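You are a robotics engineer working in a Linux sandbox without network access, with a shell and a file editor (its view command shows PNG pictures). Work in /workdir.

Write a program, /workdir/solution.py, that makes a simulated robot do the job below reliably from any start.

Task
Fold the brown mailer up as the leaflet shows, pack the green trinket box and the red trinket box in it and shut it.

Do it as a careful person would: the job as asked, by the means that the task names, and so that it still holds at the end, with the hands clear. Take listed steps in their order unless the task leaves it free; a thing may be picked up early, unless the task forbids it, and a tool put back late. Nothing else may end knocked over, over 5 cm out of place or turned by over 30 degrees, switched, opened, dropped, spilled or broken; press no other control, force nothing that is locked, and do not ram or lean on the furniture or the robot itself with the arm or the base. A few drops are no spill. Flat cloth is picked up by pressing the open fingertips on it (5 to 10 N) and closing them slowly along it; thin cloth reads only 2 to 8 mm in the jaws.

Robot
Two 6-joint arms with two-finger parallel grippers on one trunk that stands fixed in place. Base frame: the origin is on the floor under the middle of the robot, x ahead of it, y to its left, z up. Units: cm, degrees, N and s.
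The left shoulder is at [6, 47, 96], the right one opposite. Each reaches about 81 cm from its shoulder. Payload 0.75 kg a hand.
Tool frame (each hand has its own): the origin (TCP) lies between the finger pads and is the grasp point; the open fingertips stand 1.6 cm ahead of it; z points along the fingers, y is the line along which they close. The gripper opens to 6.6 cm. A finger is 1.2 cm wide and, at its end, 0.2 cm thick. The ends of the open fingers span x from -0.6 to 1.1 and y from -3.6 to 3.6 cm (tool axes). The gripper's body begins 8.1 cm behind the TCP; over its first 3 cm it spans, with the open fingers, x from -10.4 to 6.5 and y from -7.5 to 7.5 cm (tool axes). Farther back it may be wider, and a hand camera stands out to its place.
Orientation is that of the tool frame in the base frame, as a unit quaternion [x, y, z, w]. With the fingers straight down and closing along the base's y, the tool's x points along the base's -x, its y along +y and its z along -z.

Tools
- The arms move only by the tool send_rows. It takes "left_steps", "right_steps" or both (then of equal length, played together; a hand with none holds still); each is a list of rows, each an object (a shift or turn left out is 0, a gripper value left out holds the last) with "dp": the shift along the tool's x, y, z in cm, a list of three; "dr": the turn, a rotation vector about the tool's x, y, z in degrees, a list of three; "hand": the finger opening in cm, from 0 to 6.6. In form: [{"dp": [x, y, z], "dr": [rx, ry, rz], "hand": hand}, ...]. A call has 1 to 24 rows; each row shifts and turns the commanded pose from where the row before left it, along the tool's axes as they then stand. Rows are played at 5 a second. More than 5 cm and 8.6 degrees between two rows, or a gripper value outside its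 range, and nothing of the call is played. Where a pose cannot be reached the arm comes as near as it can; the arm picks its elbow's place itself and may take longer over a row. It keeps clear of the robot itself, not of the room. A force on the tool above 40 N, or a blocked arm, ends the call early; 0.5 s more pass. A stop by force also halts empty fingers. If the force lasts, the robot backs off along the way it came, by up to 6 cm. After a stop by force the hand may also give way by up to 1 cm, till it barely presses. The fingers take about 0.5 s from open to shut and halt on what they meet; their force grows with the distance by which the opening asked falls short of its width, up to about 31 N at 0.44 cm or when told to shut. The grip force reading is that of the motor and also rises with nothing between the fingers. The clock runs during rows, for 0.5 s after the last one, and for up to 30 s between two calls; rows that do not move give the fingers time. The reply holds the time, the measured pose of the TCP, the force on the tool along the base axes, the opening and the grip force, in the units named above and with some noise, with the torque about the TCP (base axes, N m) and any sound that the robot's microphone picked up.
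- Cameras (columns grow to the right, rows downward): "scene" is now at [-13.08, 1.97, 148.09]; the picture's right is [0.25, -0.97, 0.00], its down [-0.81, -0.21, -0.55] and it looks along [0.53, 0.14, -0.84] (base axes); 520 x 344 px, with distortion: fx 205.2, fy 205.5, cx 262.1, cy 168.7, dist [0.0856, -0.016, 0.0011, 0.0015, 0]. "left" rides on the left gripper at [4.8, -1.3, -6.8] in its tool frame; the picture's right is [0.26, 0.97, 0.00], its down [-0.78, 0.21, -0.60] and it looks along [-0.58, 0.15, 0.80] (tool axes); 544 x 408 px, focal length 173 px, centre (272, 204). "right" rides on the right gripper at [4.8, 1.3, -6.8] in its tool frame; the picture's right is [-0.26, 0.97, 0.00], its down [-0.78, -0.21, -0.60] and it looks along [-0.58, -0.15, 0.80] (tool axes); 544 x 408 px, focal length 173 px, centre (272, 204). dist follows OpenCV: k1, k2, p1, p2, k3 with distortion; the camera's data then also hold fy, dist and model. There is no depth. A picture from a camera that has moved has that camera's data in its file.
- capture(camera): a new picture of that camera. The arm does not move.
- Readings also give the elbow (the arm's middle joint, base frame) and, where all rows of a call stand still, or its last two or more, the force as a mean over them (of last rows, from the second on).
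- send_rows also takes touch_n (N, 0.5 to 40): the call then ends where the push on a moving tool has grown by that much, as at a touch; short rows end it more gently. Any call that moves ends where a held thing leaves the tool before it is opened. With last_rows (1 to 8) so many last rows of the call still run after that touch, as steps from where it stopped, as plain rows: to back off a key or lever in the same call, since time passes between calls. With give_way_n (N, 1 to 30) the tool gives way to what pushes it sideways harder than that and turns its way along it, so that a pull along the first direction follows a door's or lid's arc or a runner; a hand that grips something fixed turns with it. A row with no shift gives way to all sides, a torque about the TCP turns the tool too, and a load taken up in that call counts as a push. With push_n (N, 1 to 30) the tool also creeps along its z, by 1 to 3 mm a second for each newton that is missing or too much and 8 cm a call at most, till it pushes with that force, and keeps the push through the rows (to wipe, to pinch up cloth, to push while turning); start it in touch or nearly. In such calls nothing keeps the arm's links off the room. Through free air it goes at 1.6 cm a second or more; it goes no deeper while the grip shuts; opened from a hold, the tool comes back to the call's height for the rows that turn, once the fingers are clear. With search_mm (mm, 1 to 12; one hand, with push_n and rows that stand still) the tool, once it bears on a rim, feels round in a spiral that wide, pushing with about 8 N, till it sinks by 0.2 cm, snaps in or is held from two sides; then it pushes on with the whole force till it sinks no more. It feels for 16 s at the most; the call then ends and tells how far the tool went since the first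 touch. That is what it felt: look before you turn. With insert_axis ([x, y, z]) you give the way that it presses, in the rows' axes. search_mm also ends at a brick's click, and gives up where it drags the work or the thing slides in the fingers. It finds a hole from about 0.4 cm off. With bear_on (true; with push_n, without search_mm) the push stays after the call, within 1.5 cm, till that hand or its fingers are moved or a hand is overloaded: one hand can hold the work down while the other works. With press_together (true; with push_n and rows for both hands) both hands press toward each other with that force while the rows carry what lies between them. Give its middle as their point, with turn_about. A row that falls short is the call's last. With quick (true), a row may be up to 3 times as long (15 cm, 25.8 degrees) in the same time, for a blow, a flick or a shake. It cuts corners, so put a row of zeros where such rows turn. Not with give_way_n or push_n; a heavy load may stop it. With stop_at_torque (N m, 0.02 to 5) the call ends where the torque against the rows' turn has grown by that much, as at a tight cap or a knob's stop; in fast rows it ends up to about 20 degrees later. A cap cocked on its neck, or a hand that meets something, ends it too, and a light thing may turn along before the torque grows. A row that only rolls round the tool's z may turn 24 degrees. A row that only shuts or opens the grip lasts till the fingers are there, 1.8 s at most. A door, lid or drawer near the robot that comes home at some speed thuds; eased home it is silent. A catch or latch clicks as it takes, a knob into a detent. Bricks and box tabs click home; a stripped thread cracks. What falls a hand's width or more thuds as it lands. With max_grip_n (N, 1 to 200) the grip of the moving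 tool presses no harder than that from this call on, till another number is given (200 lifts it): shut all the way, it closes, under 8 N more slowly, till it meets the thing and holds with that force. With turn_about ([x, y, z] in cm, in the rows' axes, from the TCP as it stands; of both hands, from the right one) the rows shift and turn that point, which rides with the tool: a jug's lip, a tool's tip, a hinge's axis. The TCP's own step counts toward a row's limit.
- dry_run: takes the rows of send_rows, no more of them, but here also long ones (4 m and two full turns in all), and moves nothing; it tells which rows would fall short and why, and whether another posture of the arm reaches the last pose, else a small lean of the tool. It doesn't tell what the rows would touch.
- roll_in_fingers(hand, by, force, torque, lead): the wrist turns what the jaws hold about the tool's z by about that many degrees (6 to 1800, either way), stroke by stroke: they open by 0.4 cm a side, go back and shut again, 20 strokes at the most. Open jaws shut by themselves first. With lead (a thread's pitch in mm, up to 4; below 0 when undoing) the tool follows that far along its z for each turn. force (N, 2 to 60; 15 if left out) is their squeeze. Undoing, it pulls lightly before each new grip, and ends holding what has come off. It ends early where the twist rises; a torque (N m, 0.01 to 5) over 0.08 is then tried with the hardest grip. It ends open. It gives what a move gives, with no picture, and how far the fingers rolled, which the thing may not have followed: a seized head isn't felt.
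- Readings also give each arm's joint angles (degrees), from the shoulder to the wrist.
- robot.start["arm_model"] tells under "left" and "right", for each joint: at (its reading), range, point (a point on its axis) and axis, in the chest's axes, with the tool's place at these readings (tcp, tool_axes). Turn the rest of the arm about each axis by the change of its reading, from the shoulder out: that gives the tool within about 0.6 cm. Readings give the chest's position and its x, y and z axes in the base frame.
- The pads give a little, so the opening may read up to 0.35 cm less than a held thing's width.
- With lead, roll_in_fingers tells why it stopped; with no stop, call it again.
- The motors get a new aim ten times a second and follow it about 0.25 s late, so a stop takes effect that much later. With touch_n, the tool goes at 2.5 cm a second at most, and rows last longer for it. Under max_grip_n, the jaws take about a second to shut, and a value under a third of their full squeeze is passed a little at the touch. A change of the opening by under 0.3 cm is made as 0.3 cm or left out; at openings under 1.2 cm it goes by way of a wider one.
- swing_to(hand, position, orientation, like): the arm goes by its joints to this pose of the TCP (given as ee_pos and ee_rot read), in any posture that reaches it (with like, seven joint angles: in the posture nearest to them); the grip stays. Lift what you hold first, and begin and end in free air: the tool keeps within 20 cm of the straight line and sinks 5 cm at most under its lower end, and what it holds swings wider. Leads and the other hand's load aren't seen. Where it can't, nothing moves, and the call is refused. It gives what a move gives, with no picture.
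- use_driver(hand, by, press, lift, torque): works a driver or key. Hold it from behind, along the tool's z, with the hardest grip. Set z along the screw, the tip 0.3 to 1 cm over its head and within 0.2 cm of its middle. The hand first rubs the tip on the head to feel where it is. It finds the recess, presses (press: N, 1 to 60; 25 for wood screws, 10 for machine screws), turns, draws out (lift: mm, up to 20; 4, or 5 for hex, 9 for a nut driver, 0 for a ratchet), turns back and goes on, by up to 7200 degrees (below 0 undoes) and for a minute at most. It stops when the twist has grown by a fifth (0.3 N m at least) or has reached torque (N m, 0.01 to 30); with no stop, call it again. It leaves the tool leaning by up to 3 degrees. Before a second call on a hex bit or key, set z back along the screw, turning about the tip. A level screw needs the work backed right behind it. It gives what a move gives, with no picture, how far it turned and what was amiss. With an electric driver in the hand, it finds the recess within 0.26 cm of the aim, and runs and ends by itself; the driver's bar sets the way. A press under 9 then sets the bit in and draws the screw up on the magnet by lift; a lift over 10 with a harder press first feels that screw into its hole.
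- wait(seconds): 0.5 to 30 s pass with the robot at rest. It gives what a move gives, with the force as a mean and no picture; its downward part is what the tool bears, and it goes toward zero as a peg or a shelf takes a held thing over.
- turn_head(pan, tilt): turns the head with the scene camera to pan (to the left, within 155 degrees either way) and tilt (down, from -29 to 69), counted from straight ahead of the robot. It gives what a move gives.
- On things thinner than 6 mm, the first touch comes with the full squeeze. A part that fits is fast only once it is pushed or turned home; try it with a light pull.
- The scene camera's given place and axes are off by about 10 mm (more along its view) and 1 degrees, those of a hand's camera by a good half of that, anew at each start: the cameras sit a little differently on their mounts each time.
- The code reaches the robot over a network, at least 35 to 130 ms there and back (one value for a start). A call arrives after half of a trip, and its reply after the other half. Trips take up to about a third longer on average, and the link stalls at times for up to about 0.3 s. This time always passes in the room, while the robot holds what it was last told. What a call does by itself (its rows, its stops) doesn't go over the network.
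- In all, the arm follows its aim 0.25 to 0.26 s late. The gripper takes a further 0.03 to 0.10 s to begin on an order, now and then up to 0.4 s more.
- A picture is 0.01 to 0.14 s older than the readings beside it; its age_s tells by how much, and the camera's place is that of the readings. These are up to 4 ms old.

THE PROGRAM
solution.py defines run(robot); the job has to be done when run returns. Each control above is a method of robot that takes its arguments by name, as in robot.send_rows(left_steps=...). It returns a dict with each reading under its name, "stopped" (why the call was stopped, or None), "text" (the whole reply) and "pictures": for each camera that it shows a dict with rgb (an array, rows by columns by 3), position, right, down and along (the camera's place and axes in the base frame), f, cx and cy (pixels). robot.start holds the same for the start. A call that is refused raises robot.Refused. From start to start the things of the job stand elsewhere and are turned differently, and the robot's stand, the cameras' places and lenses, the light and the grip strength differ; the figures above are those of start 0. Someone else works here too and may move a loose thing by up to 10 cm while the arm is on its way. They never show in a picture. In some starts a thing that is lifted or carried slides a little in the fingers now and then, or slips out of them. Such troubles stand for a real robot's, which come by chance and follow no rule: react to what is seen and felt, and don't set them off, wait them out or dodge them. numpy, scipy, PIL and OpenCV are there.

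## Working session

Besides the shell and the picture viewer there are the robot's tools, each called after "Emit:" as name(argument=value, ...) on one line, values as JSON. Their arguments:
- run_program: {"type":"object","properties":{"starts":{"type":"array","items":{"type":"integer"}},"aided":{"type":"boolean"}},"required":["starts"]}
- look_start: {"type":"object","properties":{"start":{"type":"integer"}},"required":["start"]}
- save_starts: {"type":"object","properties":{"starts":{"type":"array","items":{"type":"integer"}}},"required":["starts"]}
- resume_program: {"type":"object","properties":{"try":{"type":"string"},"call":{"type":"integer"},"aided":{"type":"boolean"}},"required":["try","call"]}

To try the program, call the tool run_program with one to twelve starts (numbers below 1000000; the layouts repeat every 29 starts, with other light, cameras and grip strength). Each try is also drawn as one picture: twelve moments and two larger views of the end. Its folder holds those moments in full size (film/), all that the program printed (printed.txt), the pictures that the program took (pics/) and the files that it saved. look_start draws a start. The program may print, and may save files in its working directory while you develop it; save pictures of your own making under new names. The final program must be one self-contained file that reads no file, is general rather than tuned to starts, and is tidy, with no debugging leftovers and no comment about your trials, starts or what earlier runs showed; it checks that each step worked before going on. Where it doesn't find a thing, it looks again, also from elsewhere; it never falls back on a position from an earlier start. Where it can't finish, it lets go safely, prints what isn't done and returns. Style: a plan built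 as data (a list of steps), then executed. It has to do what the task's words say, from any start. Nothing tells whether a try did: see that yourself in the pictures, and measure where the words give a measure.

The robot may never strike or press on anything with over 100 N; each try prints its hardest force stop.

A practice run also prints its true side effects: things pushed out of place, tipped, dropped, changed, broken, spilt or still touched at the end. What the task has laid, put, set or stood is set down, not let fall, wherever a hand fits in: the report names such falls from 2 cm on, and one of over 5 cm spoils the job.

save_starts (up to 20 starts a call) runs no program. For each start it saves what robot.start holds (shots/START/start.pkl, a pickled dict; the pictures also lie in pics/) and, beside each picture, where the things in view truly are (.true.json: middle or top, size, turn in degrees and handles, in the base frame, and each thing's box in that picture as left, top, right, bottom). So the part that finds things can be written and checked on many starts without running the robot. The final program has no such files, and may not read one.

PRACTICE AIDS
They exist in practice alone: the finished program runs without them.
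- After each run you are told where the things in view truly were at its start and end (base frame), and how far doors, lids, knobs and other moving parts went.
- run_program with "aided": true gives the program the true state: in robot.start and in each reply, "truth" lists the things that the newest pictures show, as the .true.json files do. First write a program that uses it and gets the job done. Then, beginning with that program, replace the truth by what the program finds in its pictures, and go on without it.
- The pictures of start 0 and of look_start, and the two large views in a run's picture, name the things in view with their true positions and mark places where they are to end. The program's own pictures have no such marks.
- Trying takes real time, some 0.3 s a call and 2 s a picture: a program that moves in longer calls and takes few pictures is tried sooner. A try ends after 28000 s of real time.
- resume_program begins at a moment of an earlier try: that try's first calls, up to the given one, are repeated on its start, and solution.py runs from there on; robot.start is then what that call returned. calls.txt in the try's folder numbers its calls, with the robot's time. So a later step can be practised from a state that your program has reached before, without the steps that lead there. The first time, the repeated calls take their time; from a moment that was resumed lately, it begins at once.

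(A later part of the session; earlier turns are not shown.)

```bash
cd /workdir
grep -n "^==\|step\|trouble\|Trouble\|again" runs/066_start59/out.txt | cut -c1-200 | head -80
```

```text
468:## open the lid again 1100
507:## open the lid again 1177
546:## open the lid again 1261
587:## open the lid again 1346
678:    if w.tries[step.what] > 9: raise Trouble('could not ' + step.what)
680:<run_path>.Trouble: could not press the lid shut
```

View /workdir/runs/066_start59/film.png

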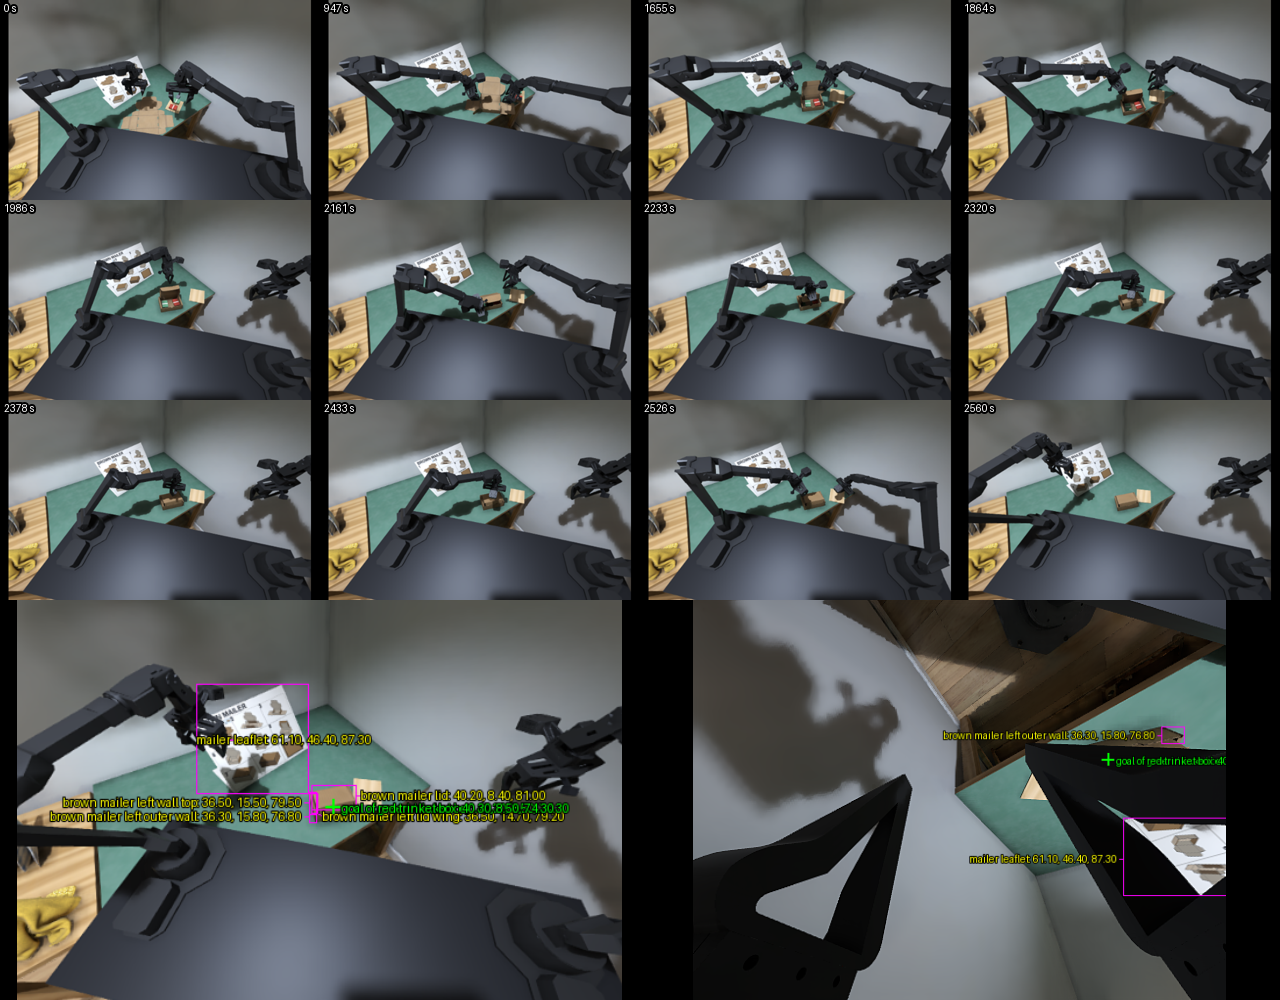

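```bash
cd /workdir; grep -n "^##" runs/066_start59/out.txt | cut -c1-100 | tail -42 | tr '\n' ';'; echo; sed -n 395,510p runs/066_start59/out.txt | cut -c1-220
```

```text
91:## lift the front wall off the table 216;105:## raise the front wall 255;124:## lift a back ear as a handle 293;139:## crease that ear 326;158:## raise the back wall 363;174:## raise the back wall 401;187:## fold the right back ear in 442;194:## fold the right back ear in 464;212:## fold the right front ear in 505;231:## fold the left front ear in 550;250:## lift the right side flap off the table 592;264:## raise the right outer wall 626;278:## roll the right inner wall over the ears 662;310:## press the right wall home 723;315:## lift the left side flap off the table 739;330:## raise the left outer wall 775;344:## roll the left inner wall over the ears 807;368:## press the left wall home 854;373:## pack the first trinket box 870;383:## pack the second trinket box 905;393:## fold the left lid wing 945;410:## fold the right lid wing 986;427:## fold the tuck flap 1029;440:## tuck the lid in 1056;468:## open the lid again 1100;483:## tuck the lid in 1141;507:## open the lid again 1177;521:## tuck the lid in 1219;546:## open the lid again 1261;561:## tuck the lid in 1302;587:## open the lid again 1346;602:## tuck the lid in 1384;627:## press the lid shut 1423;632:## press the lid shut 1437;637:## press the lid shut 1453;642:## press the lid shut 1471;647:## press the lid shut 1487;652:## press the lid shut 1502;657:## press the lid shut 1518;662:## press the lid shut 1536;667:## press the lid shut 1555;672:## press the lid shut 1573;
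    hold r958 [2.1 5.7 14.8] e[1 1 0] F[0 -1 11] o0.2 g31 
    glance |40.0 3.9 -71 [223, 106, 96]
  plan left cost 1.2 gap 0.47 z[0.2 -0.1 -1.0] x[0.0 1.0 -0.1] 
    f x[0 0 0] l965 [-10.7 6.7 13.0] e[-1 1 -3] F[5 6 -2] o0.0 g23 
    f x[0 0 1] l966 [-10.6 5.3 13.1] e[2 -2 -2] F[4 7 -2] o0.0 g23 
    f x[-1 -1 2] l967 [-10.1 4.1 13.2] e[4 -3 -1] F[3 6 -1] o0.0 g23 
    f x[-3 -1 3] l968 [-9.7 3.4 13.4] e[2 0 1] F[4 5 0] o0.0 g23 
    f x[-3 -1 3] l969 [-8.9 2.8 13.4] e[0 2 1] F[3 4 -1] o0.0 g23 
    f x[-4 -1 3] l970 [-7.8 2.5 13.5] e[0 2 2] F[3 4 -1] o0.0 g23 
    f x[-3 -1 3] l971 [-7.0 2.4 13.5] e[-1 2 1] F[2 3 0] o0.0 g23 
    f x[-3 -1 2] l972 [-6.2 2.7 13.4] e[-2 2 1] F[2 1 0] o0.0 g24 
    f x[-2 -1 1] l973 [-5.5 3.0 13.1] e[-4 1 -3] F[-6 -4 1] o0.0 g23 
    f x[0 -1 1] l974 [-4.8 3.8 13.0] e[-4 2 -3] F[-6 -3 0] o0.0 g23 
    f x[1 -1 2] l975 [-4.2 4.7 13.1] e[-2 1 -2] F[-5 -4 0] o0.0 g23 
  => F=90 B=90 lfe=90 lbe=90 lo=90 lt=90 li=90 lw=90 rfe=90 rbe=90 ro=90 rt=90 ri=90 |40.0 3.8 -71 [226, 196, 102]
## fold the right lid wing 986
  plan right cost 2.0 gap 0.42 z[-0.7 0.1 -0.7] x[0.0 -1.0 -0.1] hold [0.0 5.6 14.9] z[0.3 0.0 -1.0]
    hold l1000 [-0.1 5.7 14.9] e[0 0 0] F[4 2 12] o0.2 g30 
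    glance |40.0 3.6 -71 [43, 87, 99]
  plan right cost 1.6 gap 0.42 z[-0.7 0.1 -0.7] x[0.0 -1.0 -0.1] 
    f x[0 0 0] r1007 [10.8 7.0 13.1] e[2 2 -3] F[-1 8 -1] o0.0 g23 
    f x[0 -1 1] r1008 [10.3 5.4 13.1] e[-4 0 -2] F[-2 10 -4] o0.0 g24 
    f x[1 -2 2] r1009 [9.8 4.2 13.2] e[-6 -1 -2] F[0 9 -3] o0.0 g23 
    f x[3 -3 3] r1010 [9.2 3.4 13.4] e[-6 0 1] F[0 9 -2] o0.0 g23 
    f x[3 -3 2] r1011 [8.4 2.8 13.3] e[-5 2 -1] F[1 7 -2] o0.0 g24 
    f x[3 -3 2] r1012 [7.2 2.5 13.3] e[-6 2 0] F[1 6 -3] o0.0 g23 
    f x[3 -4 2] r1013 [6.3 2.4 13.4] e[-5 1 1] F[2 5 -2] o0.0 g24 
    f x[3 -4 1] r1014 [5.3 2.7 13.5] e[-6 2 2] F[1 4 -2] o0.0 g23 
    f x[3 -4 1] r1015 [4.8 3.6 13.5] e[-3 6 1] F[0 4 -2] o0.0 g24 
    f x[3 -4 1] r1016 [4.1 4.3 13.5] e[-2 6 2] F[-1 4 -3] o0.0 g24 
    f x[3 -4 1] r1017 [3.9 5.0 13.2] e[0 5 -1] F[1 -3 -2] o0.0 g24 
  => F=90 B=90 lfe=90 lbe=90 lo=90 lt=90 li=90 lw=89 rfe=90 rbe=90 ro=90 rt=90 ri=90 rw=94 |40.2 4.0 -71 [237, 242, 101]
## fold the tuck flap 1029
  plan left cost 0.0 gap 1.00 z[0.2 0.0 -1.0] x[-1.0 0.0 -0.2] 
    grip l1038 [-0.1 5.6 18.3] e[-1 0 0] F[-4 -2 1] o0.2 g30 
    f x[0 0 0] l1039 [-0.1 5.7 18.3] e[-1 1 0] F[-6 -2 8] o0.2 g30 
    f x[0 0 0] l1040 [-0.1 4.2 18.2] e[-1 0 0] F[5 1 6] o0.2 g30 
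    f x[0 0 0] l1041 [0.0 2.9 18.0] e[0 -2 0] F[7 0 6] o0.2 g30 
    f x[0 0 0] l1042 [0.0 2.4 17.6] e[0 -3 1] F[0 -1 8] o0.2 g30 
    f x[0 0 0] l1043 [0.0 2.0 17.2] e[0 -4 1] F[2 -1 8] o0.2 g30 
    f x[0 0 0] l1044 [0.0 2.0 16.8] e[0 -2 1] F[4 -2 8] o0.2 g30 
    f x[0 0 0] l1045 [0.0 2.0 16.3] e[0 -2 1] F[-1 -1 9] o0.2 g30 
    f x[0 0 0] l1046 [0.0 2.4 17.1] e[0 -2 0] F[1 0 4] o0.2 g30 
    f x[0 0 0] l1047 [-0.1 3.4 17.8] e[-1 -3 0] F[1 0 5] o0.2 g30 
  => F=90 B=90 T=40 lfe=90 lbe=90 lo=90 lt=90 li=90 lw=89 rfe=90 rbe=90 ro=90 rt=90 ri=90 rw=94 |40.0 3.9 -70 [230, 205, 111]
## tuck the lid in 1056
  plan left cost 0.2 gap 1.00 z[0.3 -0.2 -0.9] x[-0.9 -0.1 -0.3] 
    f x[0 0 0] l1067 [0.1 6.2 18.4] e[1 0 -1] F[8 5 1] o4.6 g0 
    f x[-1 0 0] l1068 [0.2 3.9 18.0] e[2 -1 1] F[7 4 0] o4.6 g0 
    f x[-1 0 0] l1069 [0.1 2.7 17.3] e[1 0 2] F[8 5 2] o4.6 g0 
    f x[-1 0 -1] l1070 [-0.1 2.1 16.4] e[-1 0 2] F[8 4 4] o4.6 g0 
    f x[-1 0 -1] l1071 [-0.2 1.8 15.4] e[-2 0 -1] F[-1 -2 6] o4.6 g0 
    f x[0 0 -1] l1072 [-0.1 1.9 14.7] e[-1 0 0] F[1 0 7] o4.6 g1 
    f x[1 0 -1] l1073 [-0.2 2.2 14.0] e[-2 2 -1] F[2 -1 6] o4.6 g1 
    f x[1 0 -1] l1074 [-0.1 1.9 13.4] e[-1 1 -2] F[0 0 6] o3.4 g1 
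    glance L=13 T=120 |39.4 3.7 -70 [101, 90, 143]
    seen L 13 T 120
    f x[0 0 0] l1078 [-0.1 0.7 12.9] e[-1 3 1] F[6 3 0] o3.4 g2 
    f x[0 0 0] l1079 [0.0 -0.8 12.2] e[0 0 4] F[4 2 2] o3.4 g3 
    f x[1 0 -2] l1080 [0.0 -1.9 11.1] e[0 -1 4] F[5 1 2] o3.4 g2 
    glance L=39 T=117 |38.2 3.4 -70 [91, 100, 118]
    seen L 39 T 117
    f x[0 0 0] l1084 [0.0 -2.3 9.9] e[0 1 3] F[1 2 5] o3.4 g2 
    f x[1 0 -1] l1085 [0.0 -3.0 8.7] e[0 -1 1] F[1 1 4] o3.4 g3 
    f x[1 0 -1] l1086 [-0.1 -3.3 7.8] e[-1 -2 1] F[1 0 5] o3.4 g3 
    f x[1 1 -1] l1087 [-0.1 -3.6 6.9] e[-1 -3 0] F[0 0 4] o3.4 g3 
    f x[1 1 -1] l1088 [-0.3 -3.7 6.9] e[-3 0 -2] F[0 0 0] o4.7 g0 
    f x[2 1 -1] l1089 [-0.4 -4.2 7.3] e[-4 2 -1] F[-1 0 0] o5.6 g1 
    f x[2 0 -1] l1090 [-0.3 -4.7 7.7] e[-3 2 0] F[-6 -1 5] o6.2 g0 
    f x[2 0 -1] l1091 [0.3 -4.7 7.7] e[3 4 10] F[-4 0 13] o6.2 g0 
    f x[1 0 -2] l1092 [0.8 -4.8 7.6] e[8 4 20] F[-5 -1 22] o6.2 g0 
  TROUBLE the left hand is held up
  => F=90 B=90 L=44 T=74 lfe=90 lbe=90 lo=90 lt=90 li=90 lw=90 rfe=90 rbe=90 ro=90 rt=90 ri=90 rw=93 |37.0 2.5 -68 [159, 153, 169]
## open the lid again 1100
  plan right cost 5.9 gap 0.10 z[-0.8 0.6 0.0] x[-0.6 -0.8 0.0] hold [-8.0 -4.5 5.9] z[0.4 0.2 -0.9]
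    hold l1108 [-8.1 -4.5 5.8] e[0 0 0] F[0 1 11] o0.0 g23 
    glance |37.0 2.5 -68 [73, 150, 167]
  plan right cost 3.3 gap 0.11 z[-0.8 0.6 0.0] x[-0.6 -0.8 0.0] 
    f x[0 0 0] r1123 [3.0 -4.0 13.3] e[0 -1 1] F[4 -5 6] o0.2 g30 
    f x[0 0 0] r1124 [3.0 -2.8 14.3] e[0 -2 -1] F[1 -2 -3] o0.2 g30 
    f x[-1 1 -1] r1125 [3.0 -1.0 15.2] e[0 0 0] F[0 -3 -2] o0.2 g30 
    f x[-1 1 -1] r1126 [2.9 0.5 15.9] e[-1 -1 0] F[-2 -1 -2] o0.2 g30 
    f x[-1 1 -1] r1127 [2.9 2.2 16.7] e[-1 -2 0] F[0 -2 -1] o0.2 g30 
    f x[-1 2 -1] r1128 [2.9 4.1 17.1] e[-1 -2 1] F[-2 -1 0] o0.2 g30 
    f x[-1 2 -1] r1129 [2.8 6.0 17.3] e[-2 -1 2] F[0 -5 5] o0.2 g30 
    f x[-1 2 -1] r1130 [2.9 3.2 17.0] e[-1 -1 1] F[1 0 2] o0.2 g30 
    mis [20, 13, 4] 1
  => F=90 B=90 L=7 T=70 lfe=90 lbe=90 lo=90 lt=90 li=90 lw=89 rfe=90 rbe=90 ro=90 rt=90 ri=90 rw=93 |37.3 2.8 -66 [240, 213, 143]
## tuck the lid in 1141
  plan left cost 0.2 gap 0.80 z[0.2 -0.3 -1.0] x[-1.0 0.0 -0.2] 
    f x[0 0 0] l1149 [0.0 3.7 16.8] e[0 1 1] F[0 0 2] o4.6 g0 
    f x[0 0 0] l1150 [0.0 1.6 15.2] e[0 -3 -2] F[7 2 1] o4.6 g1 
    f x[0 0 0] l1151 [-0.1 2.0 14.6] e[-1 1 -1] F[1 0 4] o4.6 g1 
    f x[0 0 1] l1152 [-0.3 2.4 13.8] e[-3 3 -3] F[-5 -4 2] o4.6 g0 
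    f x[1 0 1] l1153 [-0.1 1.7 13.1] e[-1 -1 -4] F[2 -1 5] o3.3 g2 
    glance L=31 T=105 |38.6 3.7 -67 [82, 96, 134]
    seen L 31 T 105
    f x[0 0 0] l1157 [-0.2 0.3 12.4] e[-2 -2 -4] F[7 1 1] o2.9 g3 
    f x[1 0 1] l1158 [-0.2 -0.7 11.5] e[-2 1 -2] F[6 1 1] o2.9 g2 
    f x[1 0 1] l1159 [-0.1 -1.7 10.7] e[-1 0 1] F[5 0 2] o2.8 g1 
    glance L=53 T=100 |39.6 4.2 -68 [87, 55, 89]
    seen L 53 T 100
    f x[0 0 0] l1163 [-0.1 -2.7 9.3] e[-1 -4 -2] F[2 -2 2] o2.4 g0 
    f x[0 1 0] l1164 [-0.3 -2.9 8.4] e[-3 -1 -1] F[1 0 3] o2.1 g1 
    f x[2 1 0] l1165 [-0.2 -2.9 7.9] e[-2 2 3] F[0 0 5] o2.1 g2 
    f x[2 1 -1] l1166 [-0.2 -2.9 7.7] e[-2 4 8] F[-6 -1 12] o2.2 g4 
    f x[1 0 -1] l1167 [-0.1 -3.6 7.3] e[-1 1 3] F[1 0 3] o4.7 g1 
    f x[1 0 -1] l1168 [-0.2 -4.1 7.7] e[-2 4 4] F[1 1 5] o5.6 g1 
    f x[1 0 -1] l1169 [-0.2 -4.3 8.2] e[-2 6 5] F[-6 0 10] o6.2 g1 
    f x[1 0 -2] l1170 [0.2 -4.3 8.2] e[2 8 15] F[-6 1 20] o6.2 g0 
  TROUBLE the left hand is held up
  => F=90 B=90 L=44 T=72 lfe=90 lbe=90 lo=90 lt=90 li=90 lw=89 rfe=90 rbe=90 ro=90 rt=90 ri=90 rw=92 |39.4 4.9 -69 [204, 201, 153]
## open the lid again 1177
  plan right cost 4.8 gap 0.18 z[-0.8 0.6 0.0] x[-0.6 -0.8 0.0] hold [-8.1 -4.5 5.8] z[0.2 0.4 -0.9]
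    hold l1186 [-7.9 -4.3 5.8] e[0 0 0] F[-3 -1 14] o0.0 g23 
    glance |39.3 4.8 -68 [31, 180, 116]
```

```bash
cd /workdir; cat v2/lid.py v2/main.py v2/steps.py
```

```text
def wing_options(rig, m, wing):
    shapes = [m.copy(**{wing: t}) for t in angles_to(m[wing], 172, 18)]
    turns = [(lean / 100, lambda R, shape, lean=lean: rot(lean * ramp(shape[wing], 0, 170) * np.cross(shape.axes(wing)[:, 2], UP)) @ R) for lean in (18, 32)]
    return round_options(rig, m, wing, (hand_of(wing) * 10.6, 18.9), shapes, turns, (0, 14, 28, 42))
def lid_holds(a, m, cloud, spots):
    """The jaws reach over the tuck flap, take the upright lid and press it down."""
    def make(x, R):
        p = m.at('L', x, 20.6)
        return [Mark(p - 7.5 * R[:, 2], R, 2.6, m, alone=True), Mark(p, R, 2.6, m, ('L', 'T'), alone=True), Mark(p, R, 0.3, cloud, ('L', 'T'))]
    for (cost, x), side, flip in itertools.product(spots, (0, 15, -15, 28, -28, 40, -40), (1, -1)):
        yield option(cost + (side / 40) ** 2, a, make, x, m.axes('L') @ rot([0, 0, side]) @ frame([0, -1, 0], y=[0, 0, flip]))
def plan_wing(rig, w, wing):
    spots = [(0.08 * x, -hand_of(wing) * x) for x in (0, 2, 4)]
    return choose_pair(rig, w, wing_options(rig, w.m, wing), lambda a, stroke: lid_holds(a, w.m, joined([k.m for k in stroke.marks]), spots))
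def fold_wing(rig, w, stroke, wing): push_round(rig, w, stroke, wing, lambda m: wing_options(rig, m, wing), 12)

def flap_options(rig, m, shapes, load, opening):
    """The jaws take the tuck flap and lead it through these shapes. load(number of the shape, grip point, point on the crease) is how they bear on it."""
    def make(x, side, flip):
        marks = []
        for i, shape in enumerate(shapes):
            R = shape.axes('T') @ rot([0, 0, side]) @ frame([0, -1, 0], y=[0, 0, flip]); p = shape.at('T', x, 23.9)
            marks.append(Mark(p, R, 0.3, shape, ('T',), load(i, p, shape.at('T', x, 21.91))))
        first, last = marks[0], marks[-1]
        return [Mark(first.p - 5 * first.R[:, 2], first.R, opening, m), Mark(first.p, first.R, opening, m, ('T',)), *marks, Mark(last.p - 5 * last.R[:, 2], last.R, 2.6, last.m)]
    return [option(0.1 * abs(x) + (side / 50) ** 2, a, make, x, side, flip)
            for a, x, side, flip in itertools.product(rig.arms, (0, 3, -3), (0, 10, -10, 20, -20, 35, -35, 50, -50, 60, -60, 75, -75), (1, -1))]
TUCK_BEND = (0, 0), (5, 11), (8, 24), (8, 39), (8, 54), (8, 69), (8, 82), (6, 62), (3, 42)
def plan_tuck(rig, w):
    """The jaws bend the tuck flap of the upright lid forward, and bear down so that the box stays."""
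    m = w.m; shapes = [m.copy(L=max(lid, m['L']), T=max(flap, m['T'])) for lid, flap in TUCK_BEND]
    def load(i, p, crease):
        shape, rest = shapes[i], m if i < 7 else m.copy(T=38); lid, flap = (moment(n, shape[n], rest[n]) for n in 'LT')
        _, y, z = (crease - shape.at('L', 0, 10.94)) @ m.R; down = 8 * ramp(shape['L'], 60, 5); force = m.R @ [0, (flap - lid - down * y) / z, -down]
        return wrench(force, moment=(flap - np.cross(p - crease, force) @ m.R[:, 0]) * m.R[:, 0])
    return choose(w, flap_options(rig, m, shapes, load, 2.6))
def fold_tuck(rig, w, stroke):
    a = stroke.arm; begin(rig, w, stroke); take(rig, a, stroke.marks[1]); trace(rig, a, 'grip', True)
    follow(rig, a, gripping(stroke.marks[2:-1]), 0); release(rig, a, 2.6, 5.5)
def opening_options(rig, m):
    flattest = max(m['T'] - 25, min(m['T'], 75 - m['L']))
    shapes = [m.copy(L=lid, T=min(m['T'], flattest + m['L'] - lid)) for lid in (*np.linspace(m['L'], -12, math.ceil(m['L'] / 10) + 2), 2)]
    def load(i, p, crease): return wrench(-shapes[i].axes('L')[:, 2] * moment('L', m['L'] - shapes[i]['L'], 0) / 10.97 * (i < len(shapes) - 1), crease - p)
    return flap_options(rig, m, shapes, load, 2.6 + (m['T'] - flattest) / 10)
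def plan_open(rig, w):
    """The jaws draw a lid that has missed the box upright again by its tuck flap, while the other hand holds the box down."""
    tops = [(0.1 * abs(y + 3), x, y) for x in (-8.05, 8.05) for y in (-3, -4.5, 0)]
    return choose_pair(rig, w, opening_options(rig, w.m), holds(w.m, tops, [(0.3, x) for x in (-4.5, -2.4, 2.4, 4.5)]))
def open_lid(rig, w, stroke):
    a, b = stroke.arm, stroke.hold.arm; hold_down(rig, w, stroke.hold, 14); marks = beside(rig, w, stroke, lambda m: opening_options(rig, m))
    take(rig, a, marks[1]); follow(rig, a, gripping(marks[2:-1]), 2, holder=b); release(rig, a, 2.6, 5.5); let_go(rig, stroke.hold)

SPAN = 3.2
BENDING = (8, 46), (12, 56), (14, 68), (15, 80), (15, 92), (15, 103)
LOWERING = (17, 114), (27, 114), (37, 114), (46, 114), (54, 114), (61, 114), (67, 114), (72, 113)
PRESSING = (72, 102, 26, 4.6), (73, 100, 12, 5.6), (75, 98, 0, 6.2), (83, 94, 0, 6.2), (91, 89, 0, 6.2)
def fingertip_mark(shape, panel, y, R, opening, finger, force):
    return Mark(bearing(shape, panel, 0, y, R, opening, finger), R, opening, shape, ('L', 'T', 'F'), wrench(force, R[:, 1] * finger * opening / 2))
def squeezing_mark(shape, attitude):
    """The jaws hold the corner between the lid and its tuck flap, and bear straight down on it."""
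    flap, lid = shape.at('T', 0, 21.91 + SPAN, -THICK / 2), shape.at('L', 0, 21.91 - SPAN, -THICK / 2); middle = (flap + lid) / 2
    tilt = shape.R @ rot([shape['L'] + shape['T'] / 2 - 90, 0, 0]); down = min(6.0, 23 / ((shape.at('L', 0, 10.94) - middle) @ shape.R[:, 1]))
    return Mark(middle - lowest(attitude, 0) * tilt[:, 2], tilt @ attitude, np.linalg.norm(flap - lid) - 0.3, shape, ('L', 'T', 'F'), -down * UP)
def plan_lid(rig, w):
    """The open jaws straddle the tuck flap's crease. The front finger bends the flap under, and the jaws carry it down inside the front wall.
    Then the rear finger presses the lid home."""
    m = w.m; bending = [m] + [m.copy(L=max(lid, m['L'] + lid / 4), T=flap) for lid, flap in BENDING if flap > m['T'] + 4]; lowest_lid = bending[-1]['L'] + 2
    lowering = [m.copy(L=max(lid, lowest_lid), T=flap) for lid, flap in LOWERING]
    def make(side, flip, first):
        attitude = rot([0, side, 0]) @ frame(-UP, y=[0, flip, 0]); tilted = lambda tilt: m.R @ rot([tilt, 0, 0]) @ attitude
        marks = [fingertip_mark(shape, 'T', 21.91 + SPAN, tilted(max(first, shape['L'] - 30)), 4.6, -flip, bending_force(m, shape, 'LT', shape.at('T', 0, 21.91 + SPAN), softness=0.05)) for shape in bending]
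        marks += [squeezing_mark(shape, attitude) for shape in lowering]
        marks += [fingertip_mark(m.copy(L=lid, T=flap), 'L', 21.91 - SPAN, tilted(tilt), opening, flip, -4 * UP) for lid, flap, tilt, opening in PRESSING]
        start, R = marks[0].p + m.axes('T') @ [0, 0, -0.8], marks[0].R
        return [Mark(start - 3 * R[:, 2], R, 4.6, m), Mark(start, R, 4.6, m, ('T',)), *marks]
    return choose(w, [option((side / 40) ** 2 + (first + 15) / 20, a, make, side, flip, first)
                      for a, side, flip, first in itertools.product(rig.arms, (0, 10, -10, 20, -20, 30, -30, 40, -40), (1, -1), (-15, -8))])
def check_corner(rig, w, mark, marks):
    """See that the jaws hold the corner as at this mark. Fit the marks that are left to where the box lies now, and tighten them if the flap is bent too little."""
    before = w.m; w.m = before.copy(L=mark.m['L'], T=mark.m['T']); glance(rig, w, L=6, T=12); turn = w.m.R @ before.R.T; log('    seen L %.0f T %.0f' % (w.m['L'], w.m['T']))
    if w.m['T'] < 92: raise Slipped('the tuck flap has left the jaws')
    for k in marks: k.p, k.R = w.m.pos + turn @ (k.p - before.pos), turn @ k.R
    for k in marks[:-len(PRESSING)]: k.opening -= 0.047 * max(0, 115 - w.m['T'])
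def feel_lid(w, stroke):
    """Note whether the fingers that press on the lid are level with the box's top."""
    w.lid_down = abs(stroke.arm.pose()[0][2] - stroke.marks[-1].p[2]) < 0.6
def shut_lid(rig, w, stroke):
    a, marks = stroke.arm, stroke.marks; gripped, last = len(marks) - len(LOWERING) - len(PRESSING), marks[-1]
    begin(rig, w, stroke); rig.move(a, [marks[1]], speed=1.5); rig.settle(a); follow(rig, a, marks[2:gripped + 1], 1.5, max_grip_n=200)
    for first, end in ((gripped + 1, gripped + 4), (gripped + 4, len(marks))):
        check_corner(rig, w, marks[first - 1], marks[first:]); follow(rig, a, marks[first:end], 2.0, slack=1.4)
    rig.move(a, [pushing(last, 3 * last.load)], speed=0.4); trace(rig, a, 'press', True); feel_lid(w, stroke); withdraw(rig, a, 4 * UP)
def plan_press(rig, w):
    m, shut = w.m, w.m.copy(L=91, T=89)
    def make(R):
        return [Mark(bearing(m, 'L', 0, 19, R) + 3 * UP, R, 0, m), Mark(bearing(shut, 'L', 0, 19, R), R, 0, shut, ('L', 'T'))]
    efforts = [(lean, a, R, reach_cost(a, m.at('L', 0, 19), R)) for a in rig.arms for lean, R in attitudes((0, 14), 90)]
    return choose(w, [option(lean / 20, a, make, R, counted=effort) for lean, a, R, effort in efforts if effort < 3])
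def press_lid(rig, w, stroke):
    """The shut fingers press the lid down near its front edge."""
    hold_down(rig, w, stroke, 10); trace(rig, stroke.arm, 'pressed', True); feel_lid(w, stroke); let_go(rig, stroke)

def recover(rig, w):
    """Stop pushing, let go of the mailer and draw the hands back from it."""
    near = [a for a in rig.arms if np.linalg.norm(cloud_of(w.m)[0] - a.pose()[0], axis=1).min() < 7 or w.room(Posture(a, a.q, a.opening)) < 1.0]
    for a in rig.arms: a.gripping, a.held = False, None
    with contextlib.suppress(Trouble):
        if near: rig.play({a: [(a.q, min(6.6, a.opening + 1.5) if a.opening > 0.1 else None, np.zeros(3))] * 3 for a in near}, max_grip_n=200)
    for a in near:
        with contextlib.suppress(Trouble): withdraw(rig, a, -6 * a.pose()[1][:, 2])
def attempt(rig, w, step, ahead, settled):
    """One go at a step, or at sliding the mailer to where the steps ahead can be done. Returns whether the step itself was tried."""
    if not settled:
        path = better_place(rig, w, ahead)
        if path:
            slide(rig, w, path); return False
    stroke = step.plan(rig, w, *step.subject) if step.plan else None
    if stroke: describe(w, stroke)
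    heard = rig.clicks
    try: step.action(rig, w, stroke, *step.subject)
    finally: w.clicks[step.subject[0] if step.subject else None] += rig.clicks - heard
    w.m = w.m.copy(**step.result)
    return True
def execute(rig, w, plan):
    while True:
        todo = [step for step in plan if not step.done(w)]
        if not todo: return
        step = todo[0]; checkpoint(rig, w); log('##', step.what, BASE[0] + len(LOG) - 1); before = w.m; settled = w.stage == step.stage; w.tries[step.what] += settled or 0.4
        if w.tries[step.what] > 9: raise Trouble('could not ' + step.what)
        try:
            if attempt(rig, w, step, [later for later in todo if later.stage == step.stage], settled): w.stage = step.stage
        except NoRoom as trouble:
            log('  NOROOM', trouble); w.stage = None; recover(rig, w)
        except Trouble as trouble:
            log('  TROUBLE', trouble); recover(rig, w)
        look(rig, w, {name: (before[name], angle) for name, angle in step.result.items()})
        w.failed, w.tried = [] if step.done(w) else w.failed + w.tried, []
        if stop_here(step, w): checkpoint(rig, w); return
def give_up(rig, w, trouble):
    """Let go, and leave the board where it was."""
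    print('Giving up:', trouble); log('GIVE UP', traceback.format_exc()); recover(rig, w)
    for _ in range(2):
        with contextlib.suppress(Trouble):
            if not board_is_back(w): put_back(rig, w, None)
def run(robot):
    resumed(robot); rig, w = Rig(robot), World(Mailer([40, 10, TABLE_Z + THICK / 2], np.eye(3)))
    try:
        if not restore(rig, w): survey(rig, w); look(rig, w, {})
        execute(rig, w, PLAN)
    except Exception as trouble: give_up(rig, w, trouble)
    save_log()
    with_both(rig, w, w.m.pos, lambda a: stand_by(rig, w, a)); left = [step.what for step in PLAN if not step.done(w)]
    print('Not done: ' + '; '.join(left) if left else 'The mailer is folded, packed and shut.')

Step = collections.namedtuple('Step', 'what stage plan action subject result done')
def side_steps(side, word, stage):
    flap = side + 'o', side + 't', side + 'i'; shape = lambda *angles, **more: dict(zip(flap, angles), **more)
    return [Step('lift the %s side flap off the table' % word, stage, plan_lift, lift, (flap[2], 82), shape(5, 20, 4), lambda w: not lying(w.m, flap[2]) or rolled_in(w.m, side)),
            Step('raise the %s outer wall' % word, stage, plan_lift, lift, (flap[2], 82), shape(35, 30, 5), lambda w: w.m[flap[0]] > 27),
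            Step('roll the %s inner wall over the ears' % word, stage, plan_roll, roll_side, (side,), shape(90, 90, 90, F=89, B=88), lambda w: rolled_in(w.m, side)),
            Step('press the %s wall home' % word, stage, plan_seat, seat, (side,), shape(90, 90, 90), lambda w: seated(w, side))]
def ear_step(ear, words, **more):
    return Step('fold the %s ear in' % words, 'walls', plan_ear, fold_ear, (ear,), {ear: 90, **more}, lambda w: w.m[ear] > (74 if ear[1] == 'f' else 79) or w.m[ear[0] + 'o'] > 24)
def wing_step(wing, word):
    return Step('fold the %s lid wing' % word, 'box', plan_wing, fold_wing, (wing,), {wing: 89}, lambda w: w.m[wing] > 80 or w.m['L'] > 68)
PLAN = [Step('draw the board aside', None, None, park, (), {}, lambda w: w.parked or w.tries['draw the board aside'] > 2),
        Step('lift the front wall off the table', 'blank', plan_lift, lift, ('F', 162), dict(F=13), lambda w: not lying(w.m, 'F')),
        Step('raise the front wall', 'blank', plan_lift, lift, ('F', 162), dict(F=85, lfe=-36, rfe=-36), lambda w: w.m['F'] > 62),
        Step('lift a back ear as a handle', 'blank', plan_lift, lift, ('lbe', 172), dict(lbe=13), lambda w: not lying(w.m, 'lbe') or w.m['B'] > 15),
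        Step('crease that ear', 'blank', plan_lift, lift, ('lbe', 172), dict(lbe=88), lambda w: w.m['lbe'] > 72 or w.m['B'] > 15),
        Step('raise the back wall', 'blank', plan_back, raise_back, (), dict(B=45), lambda w: w.m['B'] > 36 or w.m['rbe'] > 45),
        ear_step('rbe', 'right back', B=35), ear_step('rfe', 'right front', F=85), ear_step('lfe', 'left front', F=85),
        *side_steps('r', 'right', 'walls'), ear_step('lbe', 'left back'), *side_steps('l', 'left', 'box'),
        *[Step('pack the %s trinket box' % which, 'box', None, pack, (), {}, lambda w, n=n: len(w.packed - w.fallen) >= n) for n, which in ((1, 'first'), (2, 'second'))],
        wing_step('lw', 'left'), wing_step('rw', 'right'),
        Step('fold the tuck flap', 'box', plan_tuck, fold_tuck, (), dict(T=36), lambda w: w.m['T'] > 22 or w.m['L'] > 68),
        Step('open the lid again', 'box', plan_open, open_lid, (), dict(L=2, T=50), lambda w: not 14 < w.m['L'] <= 68),
        Step('tuck the lid in', 'box', plan_lid, shut_lid, (), dict(L=90, T=89), lambda w: w.m['L'] > 68),
        Step('press the lid shut', 'box', plan_press, press_lid, (), dict(L=91, T=89), lambda w: w.lid_down and w.m['L'] > 79),
        Step('put the board back', 'box', None, put_back, (), {}, board_is_back)]
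```

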